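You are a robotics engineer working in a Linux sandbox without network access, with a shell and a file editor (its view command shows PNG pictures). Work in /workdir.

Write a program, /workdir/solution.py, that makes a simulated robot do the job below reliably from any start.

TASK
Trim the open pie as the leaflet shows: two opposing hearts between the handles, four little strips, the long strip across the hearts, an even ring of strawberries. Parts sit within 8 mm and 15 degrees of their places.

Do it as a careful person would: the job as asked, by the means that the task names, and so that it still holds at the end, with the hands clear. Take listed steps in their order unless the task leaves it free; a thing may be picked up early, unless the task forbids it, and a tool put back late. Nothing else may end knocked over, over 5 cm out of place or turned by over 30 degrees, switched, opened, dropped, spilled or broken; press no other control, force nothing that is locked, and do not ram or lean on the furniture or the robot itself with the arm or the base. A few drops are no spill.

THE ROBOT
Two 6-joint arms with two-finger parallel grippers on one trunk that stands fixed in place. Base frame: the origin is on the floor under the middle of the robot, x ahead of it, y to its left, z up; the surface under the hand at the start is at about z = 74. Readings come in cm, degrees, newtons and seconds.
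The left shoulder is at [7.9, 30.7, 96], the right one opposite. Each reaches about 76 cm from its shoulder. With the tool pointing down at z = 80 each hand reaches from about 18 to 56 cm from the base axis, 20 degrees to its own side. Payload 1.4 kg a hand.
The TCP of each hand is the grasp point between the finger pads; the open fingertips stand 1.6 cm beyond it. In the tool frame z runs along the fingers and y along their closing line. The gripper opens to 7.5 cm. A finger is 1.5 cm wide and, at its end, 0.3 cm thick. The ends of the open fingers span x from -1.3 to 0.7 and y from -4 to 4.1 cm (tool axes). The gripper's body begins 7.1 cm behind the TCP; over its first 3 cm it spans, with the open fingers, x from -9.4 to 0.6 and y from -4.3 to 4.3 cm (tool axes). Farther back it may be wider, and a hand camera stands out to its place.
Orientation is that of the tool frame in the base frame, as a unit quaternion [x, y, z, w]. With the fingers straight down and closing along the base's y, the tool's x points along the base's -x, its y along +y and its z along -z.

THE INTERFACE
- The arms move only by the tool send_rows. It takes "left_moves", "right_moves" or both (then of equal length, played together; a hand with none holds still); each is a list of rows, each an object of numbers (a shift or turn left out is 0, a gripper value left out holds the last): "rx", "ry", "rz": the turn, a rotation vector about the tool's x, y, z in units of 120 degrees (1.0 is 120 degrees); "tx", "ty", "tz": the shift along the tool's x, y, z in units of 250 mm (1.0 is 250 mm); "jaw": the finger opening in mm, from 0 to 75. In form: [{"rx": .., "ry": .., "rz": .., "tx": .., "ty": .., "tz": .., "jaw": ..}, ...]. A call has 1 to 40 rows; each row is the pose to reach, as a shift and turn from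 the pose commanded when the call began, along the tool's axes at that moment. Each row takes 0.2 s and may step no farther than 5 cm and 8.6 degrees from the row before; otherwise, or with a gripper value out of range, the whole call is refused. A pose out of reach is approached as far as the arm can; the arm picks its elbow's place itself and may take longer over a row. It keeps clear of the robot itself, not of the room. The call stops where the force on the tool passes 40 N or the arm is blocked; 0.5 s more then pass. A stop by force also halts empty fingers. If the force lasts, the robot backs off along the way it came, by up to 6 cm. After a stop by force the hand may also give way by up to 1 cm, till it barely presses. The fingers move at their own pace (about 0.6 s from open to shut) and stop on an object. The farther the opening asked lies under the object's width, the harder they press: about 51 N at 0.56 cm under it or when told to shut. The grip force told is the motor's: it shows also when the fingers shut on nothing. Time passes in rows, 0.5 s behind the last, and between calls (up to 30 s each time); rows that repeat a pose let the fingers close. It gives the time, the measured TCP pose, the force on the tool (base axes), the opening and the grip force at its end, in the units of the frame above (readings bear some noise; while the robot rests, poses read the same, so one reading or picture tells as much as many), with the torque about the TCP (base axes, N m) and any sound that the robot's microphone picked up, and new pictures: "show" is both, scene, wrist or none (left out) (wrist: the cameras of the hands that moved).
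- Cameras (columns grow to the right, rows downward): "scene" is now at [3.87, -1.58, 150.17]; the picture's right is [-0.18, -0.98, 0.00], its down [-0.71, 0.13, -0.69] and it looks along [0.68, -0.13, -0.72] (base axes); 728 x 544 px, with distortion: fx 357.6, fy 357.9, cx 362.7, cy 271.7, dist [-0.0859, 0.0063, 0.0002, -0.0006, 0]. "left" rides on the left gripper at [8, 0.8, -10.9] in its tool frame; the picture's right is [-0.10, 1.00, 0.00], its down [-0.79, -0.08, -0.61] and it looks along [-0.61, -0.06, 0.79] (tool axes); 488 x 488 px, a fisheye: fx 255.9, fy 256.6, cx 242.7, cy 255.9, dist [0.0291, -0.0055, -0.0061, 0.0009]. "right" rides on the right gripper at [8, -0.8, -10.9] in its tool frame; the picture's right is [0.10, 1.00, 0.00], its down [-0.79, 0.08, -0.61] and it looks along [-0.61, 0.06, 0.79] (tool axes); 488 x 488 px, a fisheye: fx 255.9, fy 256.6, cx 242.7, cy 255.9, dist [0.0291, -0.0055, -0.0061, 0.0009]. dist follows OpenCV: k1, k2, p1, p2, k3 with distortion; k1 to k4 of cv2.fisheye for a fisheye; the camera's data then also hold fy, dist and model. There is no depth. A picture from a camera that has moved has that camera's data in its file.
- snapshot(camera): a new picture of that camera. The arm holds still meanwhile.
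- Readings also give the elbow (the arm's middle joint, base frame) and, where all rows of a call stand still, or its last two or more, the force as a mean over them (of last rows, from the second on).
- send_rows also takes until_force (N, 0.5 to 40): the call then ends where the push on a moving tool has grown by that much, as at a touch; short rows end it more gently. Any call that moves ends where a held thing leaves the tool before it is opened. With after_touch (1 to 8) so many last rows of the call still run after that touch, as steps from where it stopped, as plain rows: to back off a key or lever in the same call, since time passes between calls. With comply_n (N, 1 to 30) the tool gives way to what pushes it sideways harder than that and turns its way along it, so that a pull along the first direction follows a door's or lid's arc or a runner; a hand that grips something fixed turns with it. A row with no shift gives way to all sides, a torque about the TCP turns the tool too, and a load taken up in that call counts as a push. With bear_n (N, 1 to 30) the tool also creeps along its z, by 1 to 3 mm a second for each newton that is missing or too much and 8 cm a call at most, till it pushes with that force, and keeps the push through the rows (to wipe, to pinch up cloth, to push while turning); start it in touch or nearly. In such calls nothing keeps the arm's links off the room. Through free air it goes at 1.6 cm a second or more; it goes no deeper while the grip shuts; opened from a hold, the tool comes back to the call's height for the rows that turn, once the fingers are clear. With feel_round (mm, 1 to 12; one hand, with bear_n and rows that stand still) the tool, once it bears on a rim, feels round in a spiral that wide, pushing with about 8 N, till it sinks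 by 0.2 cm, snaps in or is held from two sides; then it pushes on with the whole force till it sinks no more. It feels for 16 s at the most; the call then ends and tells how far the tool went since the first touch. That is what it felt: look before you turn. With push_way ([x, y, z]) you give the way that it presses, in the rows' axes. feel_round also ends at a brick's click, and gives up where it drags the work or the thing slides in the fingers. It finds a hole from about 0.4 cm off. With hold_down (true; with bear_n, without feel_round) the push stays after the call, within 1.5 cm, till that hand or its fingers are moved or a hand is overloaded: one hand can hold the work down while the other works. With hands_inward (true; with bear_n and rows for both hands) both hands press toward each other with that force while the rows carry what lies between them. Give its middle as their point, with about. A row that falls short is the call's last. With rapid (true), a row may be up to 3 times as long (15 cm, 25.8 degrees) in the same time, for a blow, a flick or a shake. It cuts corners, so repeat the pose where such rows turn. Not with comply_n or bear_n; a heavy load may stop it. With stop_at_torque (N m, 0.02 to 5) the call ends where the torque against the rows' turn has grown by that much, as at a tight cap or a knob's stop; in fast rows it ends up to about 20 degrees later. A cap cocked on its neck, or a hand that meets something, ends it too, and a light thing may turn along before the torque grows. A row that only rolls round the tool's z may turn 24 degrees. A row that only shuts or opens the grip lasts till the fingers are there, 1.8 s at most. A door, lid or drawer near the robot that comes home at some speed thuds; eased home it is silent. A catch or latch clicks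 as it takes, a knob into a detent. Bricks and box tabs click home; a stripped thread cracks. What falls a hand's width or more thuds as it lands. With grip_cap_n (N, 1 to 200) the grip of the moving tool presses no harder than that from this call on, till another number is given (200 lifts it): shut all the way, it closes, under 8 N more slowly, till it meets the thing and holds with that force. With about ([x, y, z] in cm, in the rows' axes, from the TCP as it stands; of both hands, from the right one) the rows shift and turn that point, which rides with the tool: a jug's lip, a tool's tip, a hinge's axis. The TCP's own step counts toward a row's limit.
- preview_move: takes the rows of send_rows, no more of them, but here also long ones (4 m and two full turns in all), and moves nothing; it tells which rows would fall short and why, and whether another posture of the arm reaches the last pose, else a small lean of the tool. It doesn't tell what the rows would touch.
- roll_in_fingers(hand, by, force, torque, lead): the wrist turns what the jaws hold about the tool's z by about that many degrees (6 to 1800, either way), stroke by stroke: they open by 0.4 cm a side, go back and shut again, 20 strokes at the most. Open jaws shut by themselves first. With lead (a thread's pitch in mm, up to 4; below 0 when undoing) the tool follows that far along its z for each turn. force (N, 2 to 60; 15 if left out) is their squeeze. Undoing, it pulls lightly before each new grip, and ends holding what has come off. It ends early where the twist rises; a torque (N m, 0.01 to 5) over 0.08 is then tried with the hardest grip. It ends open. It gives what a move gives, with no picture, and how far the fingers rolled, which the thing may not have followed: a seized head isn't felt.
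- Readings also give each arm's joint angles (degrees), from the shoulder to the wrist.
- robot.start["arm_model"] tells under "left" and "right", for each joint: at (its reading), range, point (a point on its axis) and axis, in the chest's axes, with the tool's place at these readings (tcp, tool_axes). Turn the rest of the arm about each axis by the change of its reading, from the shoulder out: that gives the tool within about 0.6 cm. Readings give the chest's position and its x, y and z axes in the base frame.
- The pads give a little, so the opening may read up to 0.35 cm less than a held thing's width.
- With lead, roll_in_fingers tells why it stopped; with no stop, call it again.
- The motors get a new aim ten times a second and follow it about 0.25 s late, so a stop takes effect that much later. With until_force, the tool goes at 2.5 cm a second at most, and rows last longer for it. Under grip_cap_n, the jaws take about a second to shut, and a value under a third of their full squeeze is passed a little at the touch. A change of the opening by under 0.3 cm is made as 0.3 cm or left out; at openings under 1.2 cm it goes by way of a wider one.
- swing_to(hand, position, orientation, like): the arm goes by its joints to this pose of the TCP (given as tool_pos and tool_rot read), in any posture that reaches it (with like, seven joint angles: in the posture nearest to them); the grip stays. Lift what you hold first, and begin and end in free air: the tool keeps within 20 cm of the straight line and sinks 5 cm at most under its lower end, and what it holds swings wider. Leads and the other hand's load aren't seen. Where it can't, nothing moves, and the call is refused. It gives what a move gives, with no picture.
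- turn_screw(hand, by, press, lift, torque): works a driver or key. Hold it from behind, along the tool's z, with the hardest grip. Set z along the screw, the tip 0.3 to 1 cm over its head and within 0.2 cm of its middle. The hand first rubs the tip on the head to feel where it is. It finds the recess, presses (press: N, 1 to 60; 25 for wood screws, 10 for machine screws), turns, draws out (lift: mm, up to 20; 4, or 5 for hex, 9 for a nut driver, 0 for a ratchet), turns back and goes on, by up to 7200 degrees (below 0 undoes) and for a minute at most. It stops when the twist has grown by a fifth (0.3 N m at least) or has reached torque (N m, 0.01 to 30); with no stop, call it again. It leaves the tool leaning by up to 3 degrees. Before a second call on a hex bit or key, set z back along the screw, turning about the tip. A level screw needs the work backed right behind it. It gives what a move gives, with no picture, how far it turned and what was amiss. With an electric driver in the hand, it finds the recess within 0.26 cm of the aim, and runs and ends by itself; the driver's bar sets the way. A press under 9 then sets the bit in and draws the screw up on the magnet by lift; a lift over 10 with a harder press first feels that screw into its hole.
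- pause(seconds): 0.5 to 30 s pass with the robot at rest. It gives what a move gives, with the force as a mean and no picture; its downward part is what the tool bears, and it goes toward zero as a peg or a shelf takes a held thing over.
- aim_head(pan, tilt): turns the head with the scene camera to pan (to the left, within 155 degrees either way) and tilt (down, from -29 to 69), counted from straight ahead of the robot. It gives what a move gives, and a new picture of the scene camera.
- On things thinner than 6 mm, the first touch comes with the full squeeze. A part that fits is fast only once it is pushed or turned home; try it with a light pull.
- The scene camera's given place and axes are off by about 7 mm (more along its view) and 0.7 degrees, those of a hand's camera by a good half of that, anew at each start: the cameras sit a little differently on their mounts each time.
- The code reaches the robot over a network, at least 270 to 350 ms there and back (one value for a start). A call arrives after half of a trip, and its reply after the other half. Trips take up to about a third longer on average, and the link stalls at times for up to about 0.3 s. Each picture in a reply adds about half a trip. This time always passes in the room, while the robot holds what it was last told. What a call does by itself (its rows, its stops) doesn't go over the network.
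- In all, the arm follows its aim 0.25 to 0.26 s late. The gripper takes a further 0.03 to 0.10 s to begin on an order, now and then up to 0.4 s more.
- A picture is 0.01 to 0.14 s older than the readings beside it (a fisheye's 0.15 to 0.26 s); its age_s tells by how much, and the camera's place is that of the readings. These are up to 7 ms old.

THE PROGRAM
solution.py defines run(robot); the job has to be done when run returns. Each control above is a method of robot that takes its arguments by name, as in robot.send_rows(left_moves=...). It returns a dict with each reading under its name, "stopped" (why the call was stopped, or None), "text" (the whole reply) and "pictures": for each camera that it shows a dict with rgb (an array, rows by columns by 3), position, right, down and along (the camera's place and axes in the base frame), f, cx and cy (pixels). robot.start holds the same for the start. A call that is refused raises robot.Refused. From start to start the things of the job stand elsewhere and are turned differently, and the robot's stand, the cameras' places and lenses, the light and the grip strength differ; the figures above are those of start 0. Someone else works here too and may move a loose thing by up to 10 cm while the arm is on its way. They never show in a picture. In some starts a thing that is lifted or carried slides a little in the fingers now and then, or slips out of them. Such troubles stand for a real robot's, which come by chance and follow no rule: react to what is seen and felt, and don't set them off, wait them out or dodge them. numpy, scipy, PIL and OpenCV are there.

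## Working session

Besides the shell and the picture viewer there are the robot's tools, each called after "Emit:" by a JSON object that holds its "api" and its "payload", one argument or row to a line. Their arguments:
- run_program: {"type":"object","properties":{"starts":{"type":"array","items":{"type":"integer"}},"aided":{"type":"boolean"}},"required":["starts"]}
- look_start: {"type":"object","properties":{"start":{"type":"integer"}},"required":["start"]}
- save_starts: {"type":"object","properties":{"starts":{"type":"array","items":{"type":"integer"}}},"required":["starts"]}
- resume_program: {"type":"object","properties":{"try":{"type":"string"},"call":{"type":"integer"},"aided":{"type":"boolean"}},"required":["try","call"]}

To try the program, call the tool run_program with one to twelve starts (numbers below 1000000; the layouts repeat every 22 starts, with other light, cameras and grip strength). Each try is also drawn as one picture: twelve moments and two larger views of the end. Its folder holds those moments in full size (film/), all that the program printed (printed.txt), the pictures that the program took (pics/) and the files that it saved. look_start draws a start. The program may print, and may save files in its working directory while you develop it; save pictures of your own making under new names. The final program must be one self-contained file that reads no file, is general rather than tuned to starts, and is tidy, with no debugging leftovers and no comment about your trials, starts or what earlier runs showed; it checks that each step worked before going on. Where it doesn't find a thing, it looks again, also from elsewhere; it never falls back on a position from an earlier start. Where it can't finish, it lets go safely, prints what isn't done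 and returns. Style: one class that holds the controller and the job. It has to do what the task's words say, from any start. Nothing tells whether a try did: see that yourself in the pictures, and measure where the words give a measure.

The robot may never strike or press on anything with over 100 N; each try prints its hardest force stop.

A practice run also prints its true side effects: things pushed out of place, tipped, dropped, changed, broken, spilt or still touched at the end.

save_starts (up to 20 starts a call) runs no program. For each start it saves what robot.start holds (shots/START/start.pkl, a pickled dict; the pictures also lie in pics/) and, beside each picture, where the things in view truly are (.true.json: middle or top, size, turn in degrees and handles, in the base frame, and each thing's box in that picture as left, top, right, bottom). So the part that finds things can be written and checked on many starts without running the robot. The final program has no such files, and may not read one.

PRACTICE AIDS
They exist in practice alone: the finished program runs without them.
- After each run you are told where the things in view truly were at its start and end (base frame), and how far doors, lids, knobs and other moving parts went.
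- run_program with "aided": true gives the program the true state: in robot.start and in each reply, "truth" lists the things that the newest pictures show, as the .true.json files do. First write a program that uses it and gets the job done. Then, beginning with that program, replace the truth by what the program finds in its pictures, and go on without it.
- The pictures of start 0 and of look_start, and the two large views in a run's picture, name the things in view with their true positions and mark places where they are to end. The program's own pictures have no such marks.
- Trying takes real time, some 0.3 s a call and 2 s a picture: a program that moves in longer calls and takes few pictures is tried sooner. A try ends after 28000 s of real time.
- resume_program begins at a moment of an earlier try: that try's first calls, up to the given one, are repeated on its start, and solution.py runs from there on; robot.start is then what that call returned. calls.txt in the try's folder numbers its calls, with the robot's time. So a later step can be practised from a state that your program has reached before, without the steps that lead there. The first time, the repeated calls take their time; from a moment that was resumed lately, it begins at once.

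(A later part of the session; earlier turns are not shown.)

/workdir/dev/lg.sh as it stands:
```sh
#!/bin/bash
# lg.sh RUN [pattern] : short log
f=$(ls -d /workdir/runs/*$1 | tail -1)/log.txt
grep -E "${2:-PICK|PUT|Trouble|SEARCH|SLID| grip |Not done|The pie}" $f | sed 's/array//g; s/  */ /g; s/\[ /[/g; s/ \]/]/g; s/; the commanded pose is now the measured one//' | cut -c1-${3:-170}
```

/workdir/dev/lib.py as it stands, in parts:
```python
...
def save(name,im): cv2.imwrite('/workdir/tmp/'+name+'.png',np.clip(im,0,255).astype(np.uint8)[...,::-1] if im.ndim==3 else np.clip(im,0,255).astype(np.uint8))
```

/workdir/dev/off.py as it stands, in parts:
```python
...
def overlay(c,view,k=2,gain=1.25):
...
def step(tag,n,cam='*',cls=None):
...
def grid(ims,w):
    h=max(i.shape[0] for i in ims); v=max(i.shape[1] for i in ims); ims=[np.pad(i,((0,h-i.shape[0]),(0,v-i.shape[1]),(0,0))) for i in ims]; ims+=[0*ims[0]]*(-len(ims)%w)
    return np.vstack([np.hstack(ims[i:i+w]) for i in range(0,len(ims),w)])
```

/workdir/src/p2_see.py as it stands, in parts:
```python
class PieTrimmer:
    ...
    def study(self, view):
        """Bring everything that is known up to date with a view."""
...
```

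Emit:
{"api": "run_program", "payload": {
  "starts": [0,1,2,3,4,5,6,7,8,9,10,11],
  "aided": true
}}

```text
start 0: the program ran to its end; ended at 1155 s after 405 calls; force stops 0; side effects: none; picture: runs/023_start0/film.png
truly, at the start (base frame, cm): thick pastry heart middle [54.6, 26.0, 75.2], turned 99.0 degrees; thick pastry heart middle [51.4, 17.1, 75.2], turned -90.0 degrees; little pastry strip middle [44.4, 29.2, 75.2], turned -12.0 degrees; little pastry strip middle [43.7, 24.5, 75.2], turned -4.0 degrees; little pastry strip middle [42.0, 20.9, 75.2], turned -34.0 degrees; little pastry strip middle [42.4, 15.2, 75.2], turned -4.0 degrees; long pastry strip middle [45.2, 9.7, 75.2], turned -6.0 degrees; hulled strawberry middle [68.6, -54.0, 75.7], turned 51.0 degrees; hulled strawberry middle [37.2, -33.3, 75.7], turned -60.0 degrees; hulled strawberry middle [72.6, -48.3, 75.7], turned 127.0 degrees; hulled strawberry middle [49.0, -51.1, 76.5], turned 86.0 degrees; hulled strawberry middle [28.8, -32.9, 75.7], turned -19.0 degrees; hulled strawberry middle [48.7, -64.0, 75.7], turned 172.0 degrees; hulled strawberry middle [54.9, -43.3, 76.5], turned 178.0 degrees; hulled strawberry middle [71.7, -61.1, 75.7], turned 73.0 degrees; hulled strawberry middle [35.6, -21.1, 75.7], turned -87.0 degrees
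truly, at the end (base frame, cm): thick pastry heart middle [41.0, -18.8, 78.7], turned 89.0 degrees; thick pastry heart middle [41.1, -12.9, 78.7], turned -93.0 degrees; little pastry strip middle [36.1, -18.6, 78.7], turned -63.0 degrees; little pastry strip middle [36.4, -12.9, 78.7], turned 59.0 degrees; little pastry strip middle [45.8, -18.7, 78.7], turned -121.0 degrees; little pastry strip middle [46.0, -13.5, 78.7], turned -63.0 degrees; long pastry strip middle [41.0, -15.8, 79.5], turned 88.0 degrees; hulled strawberry middle [35.5, -22.9, 80.0], turned 109.0 degrees; hulled strawberry middle [49.9, -13.3, 80.0], turned -32.0 degrees; hulled strawberry middle [32.4, -12.9, 80.0], turned 109.0 degrees; hulled strawberry middle [46.7, -8.7, 80.0], turned 130.0 degrees; hulled strawberry middle [49.6, -19.0, 80.0], turned -51.0 degrees; hulled strawberry middle [41.1, -24.6, 80.0], turned -104.0 degrees; hulled strawberry middle [41.2, -6.8, 80.0], turned -170.0 degrees; hulled strawberry middle [71.7, -61.1, 75.7], turned 73.0 degrees; hulled strawberry middle [46.0, -23.1, 80.0], turned -64.0 degrees
Trouble: stopped in row 8 (right hand): the arm was blocked (hand on something outside); the commanded pose is
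Trouble: the pie is not where it was
Trouble: the pie is not where it was
Trouble: the pie is not where it was
Traceback (most recent call last):
real 967 s, cpu 55 s

start 1: the program ran to its end; ended at 1037 s after 381 calls; force stops 0; side effects: none; picture: runs/023_start1/film.png
truly, at the start (base frame, cm): thick pastry heart middle [54.3, 27.8, 75.2], turned -75.0 degrees; thick pastry heart middle [55.4, 21.5, 75.2], turned -158.0 degrees; little pastry strip middle [45.0, 24.9, 75.2], turned -137.0 degrees; little pastry strip middle [47.2, 22.3, 75.2], turned 27.0 degrees; little pastry strip middle [49.1, 18.0, 75.2], turned 19.0 degrees; little pastry strip middle [49.8, 13.9, 75.2], turned -122.0 degrees; long pastry strip middle [56.3, 10.5, 75.2], turned 25.0 degrees; hulled strawberry middle [48.8, -30.0, 75.2], turned 46.0 degrees; hulled strawberry middle [68.8, -54.7, 75.7], turned 19.0 degrees; hulled strawberry middle [36.8, -33.7, 75.7], turned -103.0 degrees; hulled strawberry middle [73.7, -33.9, 75.7], turned -175.0 degrees; hulled strawberry middle [42.0, -33.0, 75.7], turned -153.0 degrees; hulled strawberry middle [37.5, -26.4, 75.7], turned -39.0 degrees; hulled strawberry middle [51.6, -44.1, 76.5], turned 76.0 degrees; hulled strawberry middle [38.9, -47.5, 75.7], turned 132.0 degrees; hulled strawberry middle [69.2, -35.5, 75.2], turned -89.0 degrees
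truly, at the end (base frame, cm): thick pastry heart middle [41.9, -12.7, 78.7], turned -91.0 degrees; thick pastry heart middle [42.7, -18.9, 78.7], turned 95.0 degrees; little pastry strip middle [37.2, -17.9, 78.7], turned 120.0 degrees; little pastry strip middle [37.4, -13.0, 78.7], turned 60.0 degrees; little pastry strip middle [47.1, -18.5, 78.7], turned 62.0 degrees; little pastry strip middle [47.0, -13.1, 78.7], turned 119.0 degrees; long pastry strip middle [42.4, -16.3, 79.5], turned -87.0 degrees; hulled strawberry middle [31.0, -58.2, 75.2], turned -13.0 degrees; hulled strawberry middle [36.9, -8.5, 80.0], turned 123.0 degrees; hulled strawberry middle [42.3, -6.7, 80.0], turned 89.0 degrees; hulled strawberry middle [39.5, -20.6, 79.6], turned -18.0 degrees; hulled strawberry middle [50.7, -18.8, 80.0], turned 159.0 degrees; hulled strawberry middle [42.0, -24.7, 80.0], turned -162.0 degrees; hulled strawberry middle [47.6, -8.5, 80.0], turned 179.0 degrees; hulled strawberry middle [47.5, -22.9, 80.0], turned 85.0 degrees; hulled strawberry middle [36.8, -22.8, 80.0], turned -53.0 degrees
Trouble: stopped in row 8 (right hand): the arm was blocked (hand on something outside); the commanded pose is
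Trouble: the pie is not where it was
Trouble: there is no free spot for a berry
Trouble: there is no free spot for a berry
Trouble: there is no free spot for a berry
Trouble: stopped in row 3 (right hand): the held thing left the tool; the commanded pose is now the measured o
Trouble: there is no free spot for a berry
Trouble: there is no free spot for a berry
Trouble: there is no free spot for a berry
Traceback (most recent call last):
real 861 s, cpu 36 s

start 2: the program ran to its end; ended at 1127 s after 395 calls; force stops 0; side effects: tart bit3 broken; picture: runs/023_start2/film.png
truly, at the start (base frame, cm): thick pastry heart middle [54.9, 43.0, 75.2], turned -112.0 degrees; thick pastry heart middle [51.2, 35.6, 75.2], turned -98.0 degrees; little pastry strip middle [46.0, 48.5, 75.2], turned -20.0 degrees; little pastry strip middle [44.7, 44.0, 75.2], turned -12.0 degrees; little pastry strip middle [43.4, 39.4, 75.2], turned -20.0 degrees; little pastry strip middle [42.0, 34.9, 75.2], turned -12.0 degrees; long pastry strip middle [44.1, 29.1, 75.2], turned -14.0 degrees; hulled strawberry middle [70.2, -23.6, 75.7], turned 51.0 degrees; hulled strawberry middle [58.3, -16.9, 76.5], turned -105.0 degrees; hulled strawberry middle [44.3, -8.1, 75.7], turned 87.0 degrees; hulled strawberry middle [39.7, -28.5, 75.7], turned 177.0 degrees; hulled strawberry middle [72.0, -18.4, 75.7], turned -178.0 degrees; hulled strawberry middle [57.5, -47.7, 75.7], turned 7.0 degrees; hulled strawberry middle [43.3, -38.9, 75.7], turned -131.0 degrees; hulled strawberry middle [33.4, -22.1, 75.7], turned 68.0 degrees; hulled strawberry middle [50.3, -17.1, 76.5], turned 162.0 degrees
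truly, at the end (base frame, cm): thick pastry heart middle [43.0, 8.2, 78.7], turned -88.0 degrees; thick pastry heart middle [42.8, 2.5, 78.7], turned 92.0 degrees; little pastry strip middle [37.9, 8.0, 78.7], turned -117.0 degrees; little pastry strip middle [38.0, 2.5, 78.7], turned -60.0 degrees; little pastry strip middle [47.7, 8.2, 78.7], turned -59.0 degrees; little pastry strip middle [47.9, 2.7, 78.7], turned 63.0 degrees; long pastry strip middle [43.0, 5.4, 79.5], turned -88.0 degrees; hulled strawberry middle [29.5, 19.6, 75.7], turned 78.0 degrees; hulled strawberry middle [48.0, 12.8, 80.0], turned -104.0 degrees; hulled strawberry middle [48.5, -1.9, 80.0], turned -17.0 degrees; hulled strawberry middle [43.1, -3.4, 80.0], turned -76.0 degrees; hulled strawberry middle [34.4, 2.4, 80.0], turned 168.0 degrees; hulled strawberry middle [37.5, 12.6, 80.0], turned 81.0 degrees; hulled strawberry middle [37.8, -2.0, 80.0], turned -84.0 degrees; hulled strawberry middle [51.4, 8.5, 80.0], turned 100.0 degrees; hulled strawberry middle [51.4, 3.0, 80.0], turned 148.0 degrees
Trouble: stopped in row 8 (left hand): the arm was blocked (hand on something outside); the commanded pose is 
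Trouble: the pie is not where it was
Trouble: the pie is not where it was
Trouble: the pie is not where it was
Trouble: the pie is not where it was
Traceback (most recent call last):
real 909 s, cpu 41 s

start 3: the program ran to its end; ended at 1179 s after 425 calls; force stops 0; side effects: none; picture: runs/023_start3/film.png
truly, at the start (base frame, cm): thick pastry heart middle [57.8, 35.4, 75.2], turned -117.0 degrees; thick pastry heart middle [55.0, 27.5, 75.2], turned -101.0 degrees; little pastry strip middle [50.5, 40.6, 75.2], turned -23.0 degrees; little pastry strip middle [48.9, 36.2, 75.2], turned -15.0 degrees; little pastry strip middle [47.4, 31.7, 75.2], turned -23.0 degrees; little pastry strip middle [45.8, 27.3, 75.2], turned -15.0 degrees; long pastry strip middle [45.5, 20.7, 75.2], turned 133.0 degrees; hulled strawberry middle [52.1, -44.5, 76.5], turned -139.0 degrees; hulled strawberry middle [71.8, -39.6, 75.7], turned 129.0 degrees; hulled strawberry middle [64.5, -40.4, 76.5], turned -166.0 degrees; hulled strawberry middle [72.3, -29.7, 75.7], turned -141.0 degrees; hulled strawberry middle [28.1, -29.7, 75.7], turned -14.0 degrees; hulled strawberry middle [49.7, -51.3, 75.7], turned -38.0 degrees; hulled strawberry middle [38.8, -46.8, 75.7], turned -65.0 degrees; hulled strawberry middle [61.2, -33.6, 76.5], turned -80.0 degrees; hulled strawberry middle [35.5, -38.4, 75.7], turned -142.0 degrees
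truly, at the end (base frame, cm): thick pastry heart middle [44.0, -8.3, 78.7], turned 92.0 degrees; thick pastry heart middle [44.0, -2.6, 78.7], turned -88.0 degrees; little pastry strip middle [39.2, -8.1, 78.7], turned -60.0 degrees; little pastry strip middle [39.1, -2.7, 78.7], turned -118.0 degrees; little pastry strip middle [48.9, -8.1, 78.7], turned -118.0 degrees; little pastry strip middle [48.9, -2.5, 78.7], turned -60.0 degrees; long pastry strip middle [44.0, -5.4, 79.5], turned 91.0 degrees; hulled strawberry middle [52.6, -8.1, 80.0], turned -169.0 degrees; hulled strawberry middle [35.4, -8.2, 80.0], turned -4.0 degrees; hulled strawberry middle [38.5, 1.8, 80.0], turned 178.0 degrees; hulled strawberry middle [35.7, -2.8, 80.0], turned -119.0 degrees; hulled strawberry middle [49.3, -12.4, 80.0], turned -88.0 degrees; hulled strawberry middle [44.2, -14.4, 80.0], turned 157.0 degrees; hulled strawberry middle [49.0, 1.9, 80.0], turned 54.0 degrees; hulled strawberry middle [52.3, -2.5, 80.0], turned -50.0 degrees; hulled strawberry middle [43.7, 3.7, 80.0], turned -7.0 degrees
Trouble: stopped in row 8 (right hand): the arm was blocked (hand on something outside); the commanded pose is
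Trouble: the pie is not where it was
Trouble: stopped in row 10 (right hand): the held thing left the tool; the commanded pose is now the measured 
Trouble: the pie is not where it was
The pie is trimmed.
real 975 s, cpu 43 s

start 4: the program ran to its end; ended at 1012 s after 364 calls; force stops 0; side effects: none; picture: runs/023_start4/film.png
truly, at the start (base frame, cm): thick pastry heart middle [63.2, 25.5, 75.2], turned -111.0 degrees; thick pastry heart middle [62.4, 15.6, 75.2], turned 71.0 degrees; little pastry strip middle [55.3, 29.9, 75.2], turned -17.0 degrees; little pastry strip middle [54.3, 25.3, 75.2], turned -9.0 degrees; little pastry strip middle [53.2, 20.7, 75.2], turned -17.0 degrees; little pastry strip middle [52.2, 16.1, 75.2], turned -9.0 degrees; long pastry strip middle [54.6, 10.5, 75.2], turned -11.0 degrees; hulled strawberry middle [51.2, -57.4, 76.5], turned 70.0 degrees; hulled strawberry middle [71.4, -38.2, 75.7], turned -154.0 degrees; hulled strawberry middle [43.8, -51.9, 75.2], turned -111.0 degrees; hulled strawberry middle [38.5, -65.3, 75.7], turned -141.0 degrees; hulled strawberry middle [58.8, -49.2, 76.5], turned -29.0 degrees; hulled strawberry middle [76.6, -40.5, 75.7], turned 167.0 degrees; hulled strawberry middle [43.9, -19.8, 75.7], turned 120.0 degrees; hulled strawberry middle [64.0, -64.2, 75.7], turned -142.0 degrees; hulled strawberry middle [36.9, -46.4, 75.7], turned 12.0 degrees
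truly, at the end (base frame, cm): thick pastry heart middle [42.7, -12.8, 78.7], turned -91.0 degrees; thick pastry heart middle [42.6, -18.7, 78.7], turned 90.0 degrees; little pastry strip middle [37.8, -18.5, 78.7], turned -62.0 degrees; little pastry strip middle [37.6, -13.0, 78.7], turned -119.0 degrees; little pastry strip middle [47.4, -18.8, 78.7], turned -119.0 degrees; little pastry strip middle [47.4, -13.1, 78.7], turned -61.0 degrees; long pastry strip middle [42.5, -15.7, 79.5], turned -90.0 degrees; hulled strawberry middle [42.6, -6.8, 80.0], turned 19.0 degrees; hulled strawberry middle [37.5, -8.3, 80.0], turned -156.0 degrees; hulled strawberry middle [34.1, -13.0, 80.0], turned -123.0 degrees; hulled strawberry middle [47.8, -23.2, 80.0], turned 98.0 degrees; hulled strawberry middle [42.3, -24.9, 80.0], turned 44.0 degrees; hulled strawberry middle [76.6, -40.5, 75.7], turned 167.0 degrees; hulled strawberry middle [51.2, -13.0, 80.0], turned 103.0 degrees; hulled strawberry middle [37.2, -22.9, 80.0], turned -67.0 degrees; hulled strawberry middle [47.8, -8.4, 80.0], turned 131.0 degrees
Trouble: stopped in row 8 (right hand): the arm was blocked (hand on something outside); the commanded pose is
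Trouble: there is no room to put down a berry
Traceback (most recent call last):
real 860 s, cpu 47 s

start 5: the program ran to its end; ended at 364 s after 114 calls; force stops 0; side effects: none; picture: runs/023_start5/film.png
truly, at the start (base frame, cm): thick pastry heart middle [48.6, 7.5, 75.2], turned 11.0 degrees; thick pastry heart middle [44.6, -1.0, 75.2], turned 46.0 degrees; little pastry strip middle [39.4, 11.7, 75.2], turned -13.0 degrees; little pastry strip middle [38.7, 7.1, 75.2], turned -5.0 degrees; little pastry strip middle [37.9, 2.4, 75.2], turned -13.0 degrees; little pastry strip middle [37.1, -2.2, 75.2], turned -5.0 degrees; long pastry strip middle [38.7, -9.4, 75.2], turned -13.0 degrees; hulled strawberry middle [55.0, -69.5, 76.5], turned -40.0 degrees; hulled strawberry middle [64.1, -60.5, 75.7], turned 109.0 degrees; hulled strawberry middle [26.5, -46.2, 75.7], turned -25.0 degrees; hulled strawberry middle [44.4, -78.7, 75.7], turned 143.0 degrees; hulled strawberry middle [64.6, -77.1, 75.7], turned -73.0 degrees; hulled strawberry middle [73.1, -50.6, 75.7], turned -103.0 degrees; hulled strawberry middle [24.8, -59.4, 75.7], turned 127.0 degrees; hulled strawberry middle [56.2, -60.9, 76.5], turned -114.0 degrees; hulled strawberry middle [37.7, -39.3, 75.7], turned 112.0 degrees
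truly, at the end (base frame, cm): thick pastry heart middle [55.9, -32.8, 78.7], turned 91.0 degrees; thick pastry heart middle [56.1, -27.1, 78.7], turned -90.0 degrees; little pastry strip middle [51.1, -32.7, 78.7], turned -60.0 degrees; little pastry strip middle [51.0, -27.3, 78.7], turned 61.0 degrees; little pastry strip middle [60.8, -32.9, 78.7], turned 61.0 degrees; little pastry strip middle [60.8, -27.4, 78.7], turned -60.0 degrees; long pastry strip middle [38.7, -9.3, 75.2], turned -13.0 degrees; hulled strawberry middle [55.0, -69.5, 76.5], turned -40.0 degrees; hulled strawberry middle [64.1, -60.5, 75.7], turned 109.0 degrees; hulled strawberry middle [26.5, -46.2, 75.7], turned -25.0 degrees; hulled strawberry middle [44.4, -78.7, 75.7], turned 143.0 degrees; hulled strawberry middle [64.6, -77.1, 75.7], turned -73.0 degrees; hulled strawberry middle [24.8, -59.4, 75.7], turned 127.0 degrees; hulled strawberry middle [56.2, -60.9, 76.5], turned -114.0 degrees; hulled strawberry middle [37.7, -39.3, 75.7], turned 112.0 degrees; hulled strawberry middle [42.9, -65.7, 76.5], turned 23.0 degrees
Traceback (most recent call last):
real 307 s, cpu 15 s

start 6: the program ran to its end; ended at 233 s after 70 calls; force stops 0; side effects: none; picture: runs/023_start6/film.png
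truly, at the start (base frame, cm): thick pastry heart middle [57.4, 37.6, 75.2], turned -157.0 degrees; thick pastry heart middle [58.3, 28.4, 75.2], turned -87.0 degrees; little pastry strip middle [50.6, 39.9, 75.2], turned -9.0 degrees; little pastry strip middle [50.2, 35.2, 75.2], turned -1.0 degrees; little pastry strip middle [48.2, 32.1, 75.2], turned 0.0 degrees; little pastry strip middle [49.4, 25.9, 75.2], turned -1.0 degrees; long pastry strip middle [52.6, 20.6, 75.2], turned -3.0 degrees; hulled strawberry middle [53.9, -52.8, 75.7], turned 118.0 degrees; hulled strawberry middle [30.2, -37.5, 75.7], turned 61.0 degrees; hulled strawberry middle [32.5, -18.3, 75.7], turned -9.0 degrees; hulled strawberry middle [52.4, -42.4, 76.5], turned 147.0 degrees; hulled strawberry middle [76.8, -32.5, 75.7], turned -138.0 degrees; hulled strawberry middle [77.5, -26.8, 75.7], turned -138.0 degrees; hulled strawberry middle [65.1, -27.6, 76.5], turned -54.0 degrees; hulled strawberry middle [39.9, -19.5, 75.7], turned -160.0 degrees; hulled strawberry middle [71.1, -36.5, 75.7], turned 151.0 degrees
truly, at the end (base frame, cm): thick pastry heart middle [57.4, 37.6, 75.2], turned -157.0 degrees; thick pastry heart middle [58.3, 28.4, 75.2], turned -87.0 degrees; little pastry strip middle [50.6, 39.9, 75.2], turned -9.0 degrees; little pastry strip middle [50.2, 35.2, 75.2], turned -1.0 degrees; little pastry strip middle [48.2, 32.1, 75.2], turned 0.0 degrees; little pastry strip middle [49.4, 25.9, 75.2], turned -1.0 degrees; long pastry strip middle [52.6, 20.6, 75.2], turned -3.0 degrees; hulled strawberry middle [53.9, -52.8, 75.7], turned 118.0 degrees; hulled strawberry middle [30.2, -37.5, 75.7], turned 61.0 degrees; hulled strawberry middle [32.5,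 -18.3, 75.7], turned -9.0 degrees; hulled strawberry middle [52.4, -42.4, 76.5], turned 147.0 degrees; hulled strawberry middle [76.8, -32.5, 75.7], turned -138.0 degrees; hulled strawberry middle [77.5, -26.8, 75.7], turned -138.0 degrees; hulled strawberry middle [65.1, -27.6, 76.5], turned -54.0 degrees; hulled strawberry middle [45.0, -21.2, 75.7], turned -157.0 degrees; hulled strawberry middle [71.1, -36.5, 75.7], turned 151.0 degrees
Trouble: a berry is not where it was
Trouble: stopped in row 8 (left hand): the arm was blocked (hand on something outside); the commanded pose is 
Trouble: there is no room to take a berry this way
Trouble: there is no room to take a berry this way
Trouble: there is no room to take a berry this way
Trouble: there is no room to take a berry this way
Traceback (most recent call last):
real 185 s, cpu 15 s

start 7: the program ran to its end; ended at 2201 s after 815 calls; force stops 0; side effects: none; picture: runs/023_start7/film.png
truly, at the start (base frame, cm): thick pastry heart middle [57.1, 29.7, 75.2], turned -47.0 degrees; thick pastry heart middle [54.3, 22.6, 75.2], turned -88.0 degrees; little pastry strip middle [46.9, 34.4, 75.2], turned -10.0 degrees; little pastry strip middle [46.4, 29.7, 75.2], turned -2.0 degrees; little pastry strip middle [44.6, 25.4, 75.2], turned 141.0 degrees; little pastry strip middle [45.3, 20.4, 75.2], turned -2.0 degrees; long pastry strip middle [48.4, 15.0, 75.2], turned -4.0 degrees; hulled strawberry middle [67.3, -51.7, 75.7], turned 14.0 degrees; hulled strawberry middle [77.7, -37.9, 75.7], turned -135.0 degrees; hulled strawberry middle [32.0, -52.6, 75.7], turned 6.0 degrees; hulled strawberry middle [74.4, -29.2, 75.7], turned 15.0 degrees; hulled strawberry middle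 [41.2, -51.6, 75.7], turned -8.0 degrees; hulled strawberry middle [57.6, -61.3, 75.7], turned -56.0 degrees; hulled strawberry middle [58.5, -30.0, 76.5], turned 92.0 degrees; hulled strawberry middle [49.4, -49.9, 76.5], turned 47.0 degrees; hulled strawberry middle [54.1, -35.7, 76.5], turned -156.0 degrees
truly, at the end (base frame, cm): thick pastry heart middle [40.1, -14.2, 78.7], turned 90.0 degrees; thick pastry heart middle [40.3, -8.1, 78.7], turned -91.0 degrees; little pastry strip middle [35.3, -13.8, 78.7], turned -62.0 degrees; little pastry strip middle [35.5, -8.2, 78.7], turned -121.0 degrees; little pastry strip middle [45.1, -13.9, 78.7], turned 60.0 degrees; little pastry strip middle [45.2, -8.7, 78.7], turned -62.0 degrees; long pastry strip middle [40.2, -11.2, 79.5], turned -90.0 degrees; hulled strawberry middle [35.5, -18.1, 80.0], turned 163.0 degrees; hulled strawberry middle [77.7, -37.9, 75.7], turned -135.0 degrees; hulled strawberry middle [45.7, -3.8, 80.0], turned 125.0 degrees; hulled strawberry middle [28.9, 4.6, 75.2], turned 154.0 degrees; hulled strawberry middle [48.9, -14.2, 80.0], turned -10.0 degrees; hulled strawberry middle [40.5, -19.8, 80.0], turned 16.0 degrees; hulled strawberry middle [40.2, -2.1, 80.0], turned -60.0 degrees; hulled strawberry middle [45.5, -18.6, 80.0], turned 76.0 degrees; hulled strawberry middle [48.9, -8.6, 80.0], turned -127.0 degrees
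hand on something outside); the commanded pose i
Trouble: the fingers did not get a berry properly
Trouble: the fingers did not get a berry properly
Trouble: the fingers did not get a berry properly
Trouble: the fingers did not get a berry properly
Trouble: the fingers did not get a berry properly
Trouble: the fingers did not get a berry properly
Trouble: the fingers did not get a berry properly
Trouble: the fingers did not get a berry properly
Trouble: the fingers did not get a berry properly
Trouble: the fingers did not get a berry properly
Trouble: the fingers did not get a berry properly
Trouble: the fingers did not get a berry properly
Trouble: the fingers did not get a berry properly
Trouble: a berry slipped out of the fingers
Trouble: the fingers did not get a berry properly
Trouble: the fingers did not get a berry properly
Traceback (most recent call last):
real 1900 s, cpu 182 s

start 8: the program ran to its end; ended at 718 s after 256 calls; force stops 0; side effects: none; picture: runs/023_start8/film.png
truly, at the start (base frame, cm): thick pastry heart middle [43.6, 2.8, 75.2], turned -124.0 degrees; thick pastry heart middle [39.9, -4.7, 75.2], turned -108.0 degrees; little pastry strip middle [37.6, 9.9, 75.2], turned -103.0 degrees; little pastry strip middle [34.8, 4.6, 75.2], turned -22.0 degrees; little pastry strip middle [32.8, 0.4, 75.2], turned -30.0 degrees; little pastry strip middle [30.7, -3.8, 75.2], turned -22.0 degrees; long pastry strip middle [31.8, -9.9, 75.2], turned -24.0 degrees; hulled strawberry middle [34.7, -44.8, 75.7], turned 77.0 degrees; hulled strawberry middle [33.6, -80.8, 75.7], turned 85.0 degrees; hulled strawberry middle [55.4, -54.4, 76.5], turned -61.0 degrees; hulled strawberry middle [26.7, -59.6, 75.7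], turned -106.0 degrees; hulled strawberry middle [28.2, -34.6, 75.7], turned 51.0 degrees; hulled strawberry middle [61.2, -58.8, 75.7], turned 133.0 degrees; hulled strawberry middle [53.6, -74.5, 76.5], turned -28.0 degrees; hulled strawberry middle [28.8, -66.3, 75.7], turned 119.0 degrees; hulled strawberry middle [39.2, -57.8, 76.5], turned -96.0 degrees
truly, at the end (base frame, cm): thick pastry heart middle [50.8, -38.1, 78.7], turned 90.0 degrees; thick pastry heart middle [50.8, -32.3, 78.7], turned -90.0 degrees; little pastry strip middle [46.3, -37.7, 78.7], turned 119.0 degrees; little pastry strip middle [46.2, -32.3, 78.7], turned 61.0 degrees; little pastry strip middle [56.0, -37.8, 78.7], turned -119.0 degrees; little pastry strip middle [55.8, -32.3, 78.7], turned -61.0 degrees; long pastry strip middle [51.0, -35.3, 79.5], turned -90.0 degrees; hulled strawberry middle [56.5, -27.7, 80.0], turned -135.0 degrees; hulled strawberry middle [45.6, -27.7, 80.0], turned 114.0 degrees; hulled strawberry middle [59.6, -32.3, 80.0], turned -32.0 degrees; hulled strawberry middle [56.2, -42.5, 80.0], turned -137.0 degrees; hulled strawberry middle [50.9, -25.9, 80.0], turned 171.0 degrees; hulled strawberry middle [45.6, -42.3, 80.0], turned -168.0 degrees; hulled strawberry middle [42.0, -37.8, 80.0], turned 31.0 degrees; hulled strawberry middle [51.0, -44.2, 80.0], turned 45.0 degrees; hulled strawberry middle [59.7, -37.9, 80.0], turned -110.0 degrees
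The pie is trimmed.
real 624 s, cpu 27 s

start 9: the program ran to its end; ended at 997 s after 354 calls; force stops 0; side effects: none; picture: runs/023_start9/film.png
truly, at the start (base frame, cm): thick pastry heart middle [62.0, 24.7, 75.2], turned -44.0 degrees; thick pastry heart middle [60.8, 15.6, 75.2], turned -79.0 degrees; little pastry strip middle [51.5, 25.9, 75.2], turned -1.0 degrees; little pastry strip middle [51.8, 21.3, 75.2], turned 7.0 degrees; little pastry strip middle [52.1, 16.6, 75.2], turned -1.0 degrees; little pastry strip middle [52.4, 11.9, 75.2], turned 7.0 degrees; long pastry strip middle [56.3, 7.1, 75.2], turned 5.0 degrees; hulled strawberry middle [51.6, -46.4, 76.5], turned -52.0 degrees; hulled strawberry middle [40.9, -40.5, 75.7], turned -170.0 degrees; hulled strawberry middle [38.1, -20.7, 75.7], turned 27.0 degrees; hulled strawberry middle [71.2, -55.3, 75.7], turned 48.0 degrees; hulled strawberry middle [79.3, -40.0, 75.7], turned -17.0 degrees; hulled strawberry middle [40.9, -29.6, 75.7], turned -18.0 degrees; hulled strawberry middle [61.3, -56.4, 76.5], turned -58.0 degrees; hulled strawberry middle [37.6, -58.4, 75.7], turned -76.0 degrees; hulled strawberry middle [43.5, -51.6, 75.2], turned -84.0 degrees
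truly, at the end (base frame, cm): thick pastry heart middle [41.5, -17.6, 78.7], turned 83.0 degrees; thick pastry heart middle [42.5, -11.8, 78.7], turned -98.0 degrees; little pastry strip middle [36.6, -16.9, 78.7], turned -68.0 degrees; little pastry strip middle [37.4, -11.3, 78.7], turned -126.0 degrees; little pastry strip middle [46.5, -18.1, 78.7], turned 54.0 degrees; little pastry strip middle [47.1, -12.7, 78.7], turned -68.0 degrees; long pastry strip middle [42.0, -14.6, 79.5], turned -97.0 degrees; hulled strawberry middle [40.8, -23.6, 80.0], turned -16.0 degrees; hulled strawberry middle [50.8, -13.0, 80.0], turned -149.0 degrees; hulled strawberry middle [50.1, -18.6, 80.0], turned -39.0 degrees; hulled strawberry middle [35.6, -21.3, 80.0], turned 11.0 degrees; hulled strawberry middle [79.3, -40.0, 75.7], turned -17.0 degrees; hulled strawberry middle [48.0, -8.0, 80.0], turned 66.0 degrees; hulled strawberry middle [37.5, -6.8, 80.0], turned -66.0 degrees; hulled strawberry middle [46.3, -22.6, 80.0], turned -129.0 degrees; hulled strawberry middle [34.2, -10.8, 80.0], turned 142.0 degrees
Trouble: stopped in row 9 (right hand): the arm was blocked (hand on something outside); the commanded pose is
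Trouble: stopped in row 7 (right hand): the arm was blocked (hand on something outside); the commanded pose is
Trouble: there is no room to take a berry this way
Traceback (most recent call last):
real 839 s, cpu 51 s

start 10: the program ran to its end; ended at 483 s after 154 calls; force stops 0; side effects: none; picture: runs/023_start10/film.png
truly, at the start (base frame, cm): thick pastry heart middle [55.4, 30.2, 75.2], turned -78.0 degrees; thick pastry heart middle [58.4, 22.4, 75.2], turned -62.0 degrees; little pastry strip middle [44.6, 30.6, 75.2], turned -54.0 degrees; little pastry strip middle [46.2, 25.2, 75.2], turned -75.0 degrees; little pastry strip middle [49.7, 20.8, 75.2], turned 16.0 degrees; little pastry strip middle [51.4, 16.3, 75.2], turned 24.0 degrees; long pastry strip middle [56.5, 12.9, 75.2], turned 22.0 degrees; hulled strawberry middle [75.5, -51.5, 75.7], turned 89.0 degrees; hulled strawberry middle [59.7, -60.2, 75.7], turned -48.0 degrees; hulled strawberry middle [78.3, -35.3, 75.7], turned 171.0 degrees; hulled strawberry middle [44.2, -39.7, 75.7], turned 23.0 degrees; hulled strawberry middle [43.9, -47.0, 75.7], turned 147.0 degrees; hulled strawberry middle [49.8, -6.4, 75.7], turned 87.0 degrees; hulled strawberry middle [65.5, -32.2, 76.5], turned 72.0 degrees; hulled strawberry middle [39.3, -21.3, 75.7], turned 168.0 degrees; hulled strawberry middle [46.7, -14.3, 75.7], turned 18.0 degrees
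truly, at the end (base frame, cm): thick pastry heart middle [65.9, -12.9, 78.7], turned 89.0 degrees; thick pastry heart middle [66.0, -7.1, 78.7], turned -93.0 degrees; little pastry strip middle [61.4, -12.8, 78.7], turned -61.0 degrees; little pastry strip middle [70.8, -7.3, 78.7], turned -62.0 degrees; little pastry strip middle [49.9, 20.9, 75.2], turned 16.0 degrees; little pastry strip middle [61.1, -7.3, 78.7], turned 61.0 degrees; long pastry strip middle [56.6, 13.0, 75.2], turned 22.0 degrees; hulled strawberry middle [75.5, -51.5, 75.7], turned 89.0 degrees; hulled strawberry middle [59.7, -60.2, 75.7], turned -48.0 degrees; hulled strawberry middle [78.3, -35.3, 75.7], turned 171.0 degrees; hulled strawberry middle [44.2, -39.7, 75.7], turned 23.0 degrees; hulled strawberry middle [43.9, -47.0, 75.7], turned 147.0 degrees; hulled strawberry middle [49.8, -6.4, 75.7], turned 87.0 degrees; hulled strawberry middle [65.5, -32.2, 76.5], turned 72.0 degrees; hulled strawberry middle [39.3, -21.3, 75.7], turned 168.0 degrees; hulled strawberry middle [46.7, -14.3, 75.7], turned 18.0 degrees
Traceback (most recent call last):
real 388 s, cpu 20 s

start 11: the program ran to its end; ended at 840 s after 298 calls; force stops 0; side effects: tart heart0 broken; picture: runs/023_start11/film.png
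truly, at the start (base frame, cm): thick pastry heart middle [54.9, 36.0, 75.2], turned -93.0 degrees; thick pastry heart middle [55.7, 27.7, 75.2], turned -77.0 degrees; little pastry strip middle [46.1, 37.7, 75.2], turned 1.0 degrees; little pastry strip middle [46.5, 33.1, 75.2], turned 9.0 degrees; little pastry strip middle [46.9, 28.4, 75.2], turned 1.0 degrees; little pastry strip middle [47.3, 23.7, 75.2], turned 9.0 degrees; long pastry strip middle [51.4, 19.0, 75.2], turned 7.0 degrees; hulled strawberry middle [39.1, -42.9, 75.7], turned -18.0 degrees; hulled strawberry middle [77.0, -25.7, 75.7], turned -34.0 degrees; hulled strawberry middle [54.9, -35.2, 76.5], turned 167.0 degrees; hulled strawberry middle [69.7, -52.0, 75.2], turned 163.0 degrees; hulled strawberry middle [66.8, -32.5, 76.5], turned 36.0 degrees; hulled strawberry middle [55.5, -25.5, 76.5], turned -131.0 degrees; hulled strawberry middle [47.0, -40.6, 75.7], turned 65.0 degrees; hulled strawberry middle [78.6, -32.0, 75.7], turned 24.0 degrees; hulled strawberry middle [59.1, -53.1, 75.7], turned 180.0 degrees
truly, at the end (base frame, cm): thick pastry heart middle [46.9, -8.2, 78.7], turned 89.0 degrees; thick pastry heart middle [47.2, -2.5, 78.7], turned -91.0 degrees; little pastry strip middle [42.2, -7.8, 78.7], turned -63.0 degrees; little pastry strip middle [42.2, -2.4, 78.7], turned 59.0 degrees; little pastry strip middle [51.7, -8.2, 78.7], turned 59.0 degrees; little pastry strip middle [51.9, -2.7, 78.7], turned -62.0 degrees; long pastry strip middle [47.1, -5.2, 79.5], turned -92.0 degrees; hulled strawberry middle [47.3, 3.7, 80.0], turned -4.0 degrees; hulled strawberry middle [41.3, -12.3, 80.0], turned 37.0 degrees; hulled strawberry middle [55.4, -8.3, 80.0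], turned -150.0 degrees; hulled strawberry middle [69.7, -52.0, 75.2], turned 163.0 degrees; hulled strawberry middle [42.1, 2.0, 80.0], turned 5.0 degrees; hulled strawberry middle [55.8, -2.8, 80.0], turned -103.0 degrees; hulled strawberry middle [52.6, 1.6, 80.0], turned 91.0 degrees; hulled strawberry middle [78.6, -32.0, 75.7], turned 24.0 degrees; hulled strawberry middle [46.8, -14.4, 80.0], turned -107.0 degrees
Trouble: stopped in row 8 (right hand): the arm was blocked (hand on something outside); the commanded pose is
Trouble: stopped in row 8 (left hand): the arm was blocked (hand on something outside); the commanded pose is 
Trouble: a long strip slipped out of the fingers
Traceback (most recent call last):
real 712 s, cpu 52 s
```

```bash
cd /workdir; for s in 0 2; do echo == $s; dev/lg.sh 023_start$s "PICK|PUT|Trouble|SEARCH|SLID|Error" 150 | tail -14; done
```

```text
== 0
356 1004.6 PUT berry10 seen [36.86 -7.95 80.01] yaw 132 off [-0.15 0.03 0.01] miss 8 0.16 0 true [41.2, -6.8, 80.0] yaw -170.0 tilt 0
356 1004.6 PICK berry16 right cost 5.2 at [69.42 -53.9 75.74] to [36.38 -22.54 80.] tilt 50/50 w 2.79 jaw 3.5 q [-22. 78. 28. 27. -5. -4.]
Trouble: the pie is not where it was
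373 1057.5 PUT berry16 seen [51.84 -36.96 76.48] yaw 0 off [-0.16 0.04 -0.02] true [51.0, -37.2, 76.5] yaw 67.0 tilt 0
373 1057.5 SEARCH pie
375 1065.5 PICK berry16 right cost 2.3 at [51.83 -36.94 76.47] to [36.39 -22.54 80.] tilt 22/22 w 2.79 jaw 3.5 q [-9. 45. 79. 37. 2. 7.]
386 1094.2 PUT berry16 seen [36.39 -22.51 79.99] yaw 28 off [0. 0.03 -0.01] miss 11 0.04 0 true [35.5, -22.9, 80.0] yaw 109.0 tilt 0
386 1094.2 PICK berry15 right cost 8.2 at [73.44 -48.21 75.73] to [33.57 -12.34 80.] tilt 53/54 w 2.5 jaw 3.2 q [-15. 80. 24. 25. 0. 0.]
400 1135.4 PUT berry15 seen [33.38 -12.44 79.99] yaw -33 off [-0.19 -0.1 -0.01] miss 9 0.21 0 true [32.4, -12.9, 80.0] yaw 109.0 tilt 0
400 1135.4 SEARCH berry
403 1147.7 SEARCH berry
405 1154.7 SEARCH berry
 raise TimeoutError('dev search limit')
TimeoutError: dev search limit
== 2
343 957.5 PUT berry12 seen [34.48 22.59 75.7] yaw 45 off [-0.02 0.09 0.] true [32.9, 23.0, 75.7] yaw 78.0 tilt 0
343 957.5 SEARCH pie
348 980.6 PICK berry10 right cost 3.6 at [73.55 -19.13 75.66] to [35.99 2.01 80.] tilt 45/46 w 2.79 jaw 3.5 q [8. 76. 29. 29. -6. -2.]
Trouble: the pie is not where it was
363 1029.3 PUT berry10 seen [55.41 -23.07 76.49] yaw 15 off [-0.09 -0.07 -0.01] true [53.8, -22.5, 76.5] yaw -179.0 tilt 0
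363 1029.3 SEARCH pie
368 1049.2 PICK berry10 right cost 2.6 at [55.3 -23.07 76.47] to [36. 2.01 80.] tilt 2/2 w 2.79 jaw 3.5 q [14. 61. 48. 70. 1. -74.]
382 1091.6 PUT berry10 seen [35.9 1.96 79.99] yaw 77 off [-0.11 -0.05 -0.01] miss 10 0.12 0 true [34.4, 2.4, 80.0] yaw 168.0 tilt 0
382 1091.6 PICK berry12 right cost 4.2 at [34.47 22.54 75.7] to [35.86 7.57 80.] tilt 34/34 w 2.79 jaw 3.5 q [65. 64. 46. 37. 10. 20.]
Trouble: the pie is not where it was
395 1126.4 PUT berry12 seen [31.06 19.19 75.7] yaw 45 off [0.06 0.19 0.] true [29.5, 19.6, 75.7] yaw 78.0 tilt 0
395 1126.4 SEARCH pie
 raise TimeoutError('dev search limit')
TimeoutError: dev search limit
```

View /workdir/runs/023_start3/film.png

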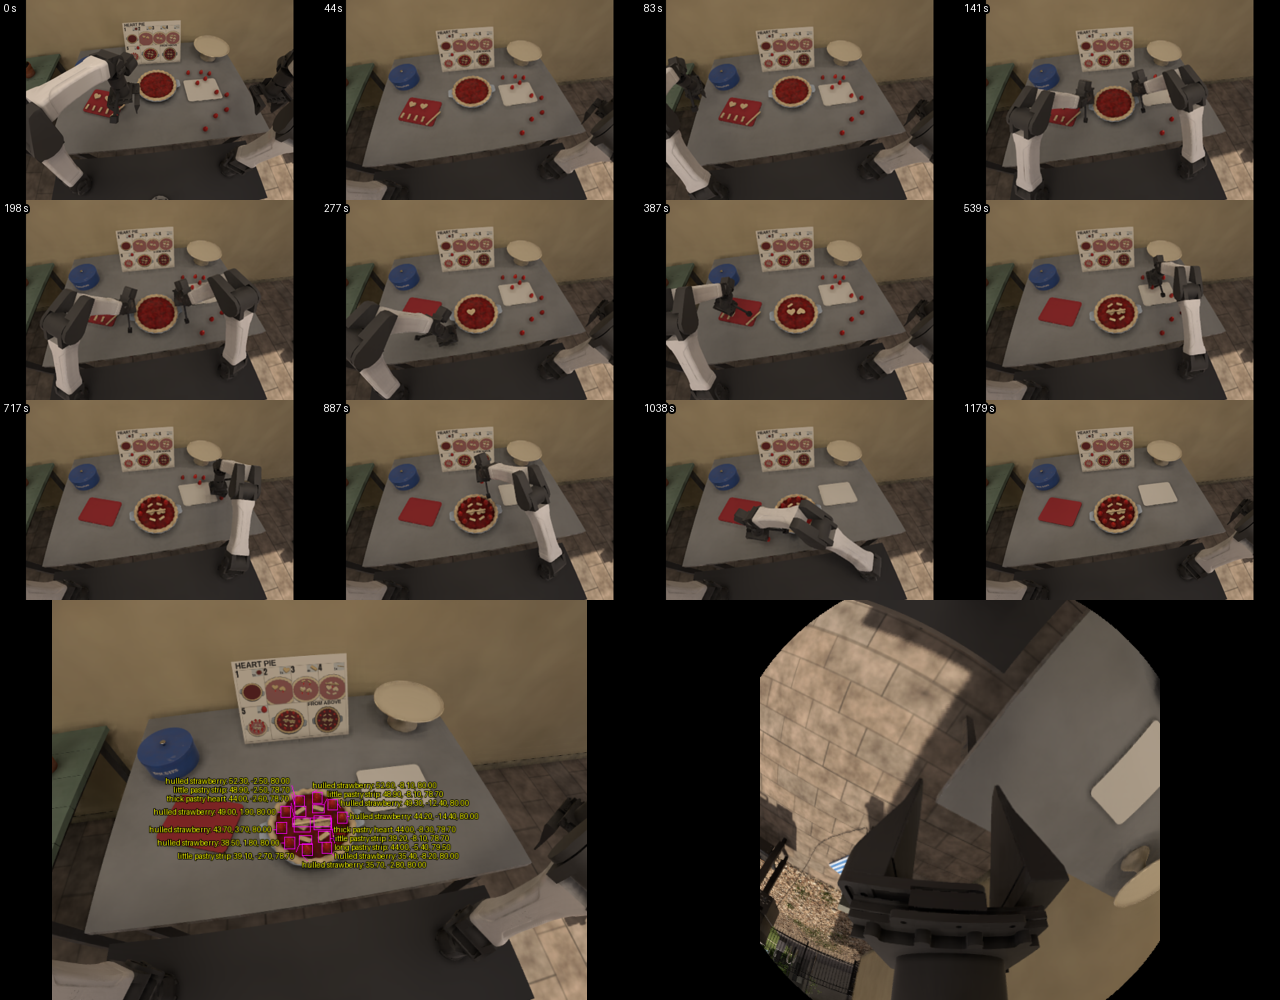

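```bash
cd /workdir; ls runs/023_start3 | grep -v '^s[0-9]'; ls runs/023_start3/film | head -20; ls runs/023_start3/pics | tail -4; tail -3 runs/023_start3/printed.txt | cut -c1-300; for s in 0 2 3 1; do echo == $s; grep -B4 'pie is not where' runs/023_start$s/log.txt | grep -E "look|Trouble" | cut -c1-150 | head -8; done
```

```text
calls.pkl
calls.txt
end.pkl
film
film.png
log.txt
pics
printed.txt
solution.py
world.pkl
00_0s.png
01_44s.png
02_83s.png
03_141s.png
04_198s.png
05_277s.png
06_387s.png
07_539s.png
08_717s.png
09_887s.png
10_1038s.png
11_1179s.png
478_right.json
478_right.png
479_right.json
479_right.png
Trouble: the pie is not where it was
The pie is trimmed.
real 975 s, cpu 43 s
== 0
115 315.9    look left pick 0.1s cam [-0.05 -0.03 -0.01  0.09 -0.08 -0.09] seen 7  held True [ 0.03  0.01  0.08 -0.05 -0.37 -0.33]
116 320.4    look left put 0.1s cam [-0.03 -0.05 -0.06 -0.01  0.1   0.02] seen 6 pie held True [ -0.15   0.05   0.05  -1.89 -12.15  -0.25]
117 323.5    look left put 0.1s cam [ 0.03 -0.02  0.05 -0.16 -0.07 -0.07] seen 2 pie held True [ 0.08 -0.03  0.19  0.54  9.12  0.31]
118 326.1    look left put 0.6s cam [ 0.01 -0.01 -0.01  0.05 -0.02  0.06] seen 1  -pie -berry7 -berry14 held True [-0.06 -0.   -0.07 -0.15 -4.15 -0.57
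Trouble: the pie is not where it was
336 948.4    look right pick 0.1s cam [ 0.09 -0.1  -0.01  0.11  0.14  0.16] seen 2  held True [-0.02  0.01  0.02 -0.02  0.5  -0.08]
337 954.0    look right put 0.4s cam [ 0.13  0.07  0.02 -0.21  0.14  0.17] seen 15  held True [ 0.01  0.    0.06 -0.01  0.37  0.06]
338 957.1    look right put 0.4s cam [ 0.01  0.05  0.02 -0.07 -0.    0.06] seen 5  -pie held False [0. 0. 0. 0. 0. 0.]
== 2
316 863.5    look right pick 0.0s cam [ 0.05 -0.02 -0.01  0.07  0.11  0.06] seen 2  held True [ 0.08  0.    0.09  0.06  0.5  -0.18]
317 869.3    look right put 0.6s cam [ 0.09  0.1   0.01 -0.18  0.15  0.24] seen 10  -pie held False [0. 0. 0. 0. 0. 0.]
Trouble: the pie is not where it was
337 940.4    look right pick 0.1s cam [-0.   -0.09 -0.03  0.21  0.01  0.06] seen 3  held False [0. 0. 0. 0. 0. 0.]
338 944.3    look right put 0.7s cam [ 0.06 -0.   -0.05 -0.06  0.2  -0.02] seen 10  -pie held True [ 0.01 -0.01  0.01 -0.01  0.    0.  ]
Trouble: the pie is not where it was
357 1009.3    look right pick 0.0s cam [ 0.    0.01  0.01 -0.03  0.   -0.  ] seen 1  held True [-0.    0.02  0.04  0.09  0.93 -0.27]
358 1014.9    look right put 0.8s cam [ 0.04  0.06  0.01 -0.04  0.09  0.1 ] seen 11  -pie held True [-0.19  0.03  0.35  0.31  4.78 -0.32]
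== 3
292 803.9    look right pick 0.0s cam [ 0.08 -0.13 -0.08  0.33  0.21  0.04] seen 3  held True [-0.16  0.02  0.01 -0.05  1.    0.04]
293 809.6    look right put 0.4s cam [-0.05  0.14  0.06 -0.43 -0.08 -0.08] seen 11  held False [0. 0. 0. 0. 0. 0.]
294 812.7    look right put 0.4s cam [ 0.03  0.03  0.06 -0.17  0.19  0.09] seen 5  -pie held False [0. 0. 0. 0. 0. 0.]
Trouble: the pie is not where it was
348 955.5    look right pick 0.0s cam [ 0.    0.01  0.01 -0.03  0.01  0.01] seen 1  held True [-0.11  0.01  0.02  0.03  1.1  -0.09]
349 961.6    look right put 0.8s cam [ 0.04  0.06  0.05 -0.15  0.23  0.07] seen 12  -pie held True [-0.27  0.01  0.27 -0.19  3.22  0.4 ]
Trouble: the pie is not where it was
== 1
313 859.4    look right pick 0.1s cam [-0.02 -0.06 -0.07  0.15 -0.1  -0.02] seen 2  held True [-0.41  0.02  0.71  0.93  8.1  -0.72]
314 864.5    look right put 0.4s cam [-0.22  0.14  0.01  0.13  0.09 -0.46] seen 10  -pie held True [-0.05  0.   -0.03  0.06 -0.02 -0.28]
Trouble: the pie is not where it was
```

```bash
cd /workdir/dev; cat > d4.py <<'E'
from off import *
ims=[]
for a in sys.argv[1:]:
    tag,n=a.split(':'); c,v=step(tag,int(n)); f0=c.fit
    def fit(view,t):
        f=f0(view,t)
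        if t is c.pie and not hasattr(c,'pf'): c.pf=f; print(a,'pie shown %.2f misfit %.2f sur %.1f'%(f.shown,f.misfit,f.surprise))
        return f
    c.fit=fit; c.study(v); im=np.ascontiguousarray(overlay(c,v,2)[::1,::1]); im=cv2.resize(im,None,fx=.66,fy=.66,interpolation=cv2.INTER_AREA); cv2.putText(im,a,(5,20),0,.7,(255,255,0),2); ims.append(im)
lib.save('a',grid(ims,3))
E
python d4.py 023_start0:118 023_start0:338 023_start2:317 023_start2:358 023_start3:294 023_start1:314
```

```text
023_start0:118 pie shown 0.81 misfit 1.00 sur 0.0
023_start0:338 pie shown 0.63 misfit 0.82 sur 1.2
023_start2:317 pie shown 0.66 misfit 0.72 sur 0.3
023_start2:358 pie shown 0.66 misfit 0.74 sur 0.4
023_start3:294 pie shown 0.62 misfit 0.68 sur 0.3
023_start1:314 pie shown 0.68 misfit 0.66 sur 0.8
```

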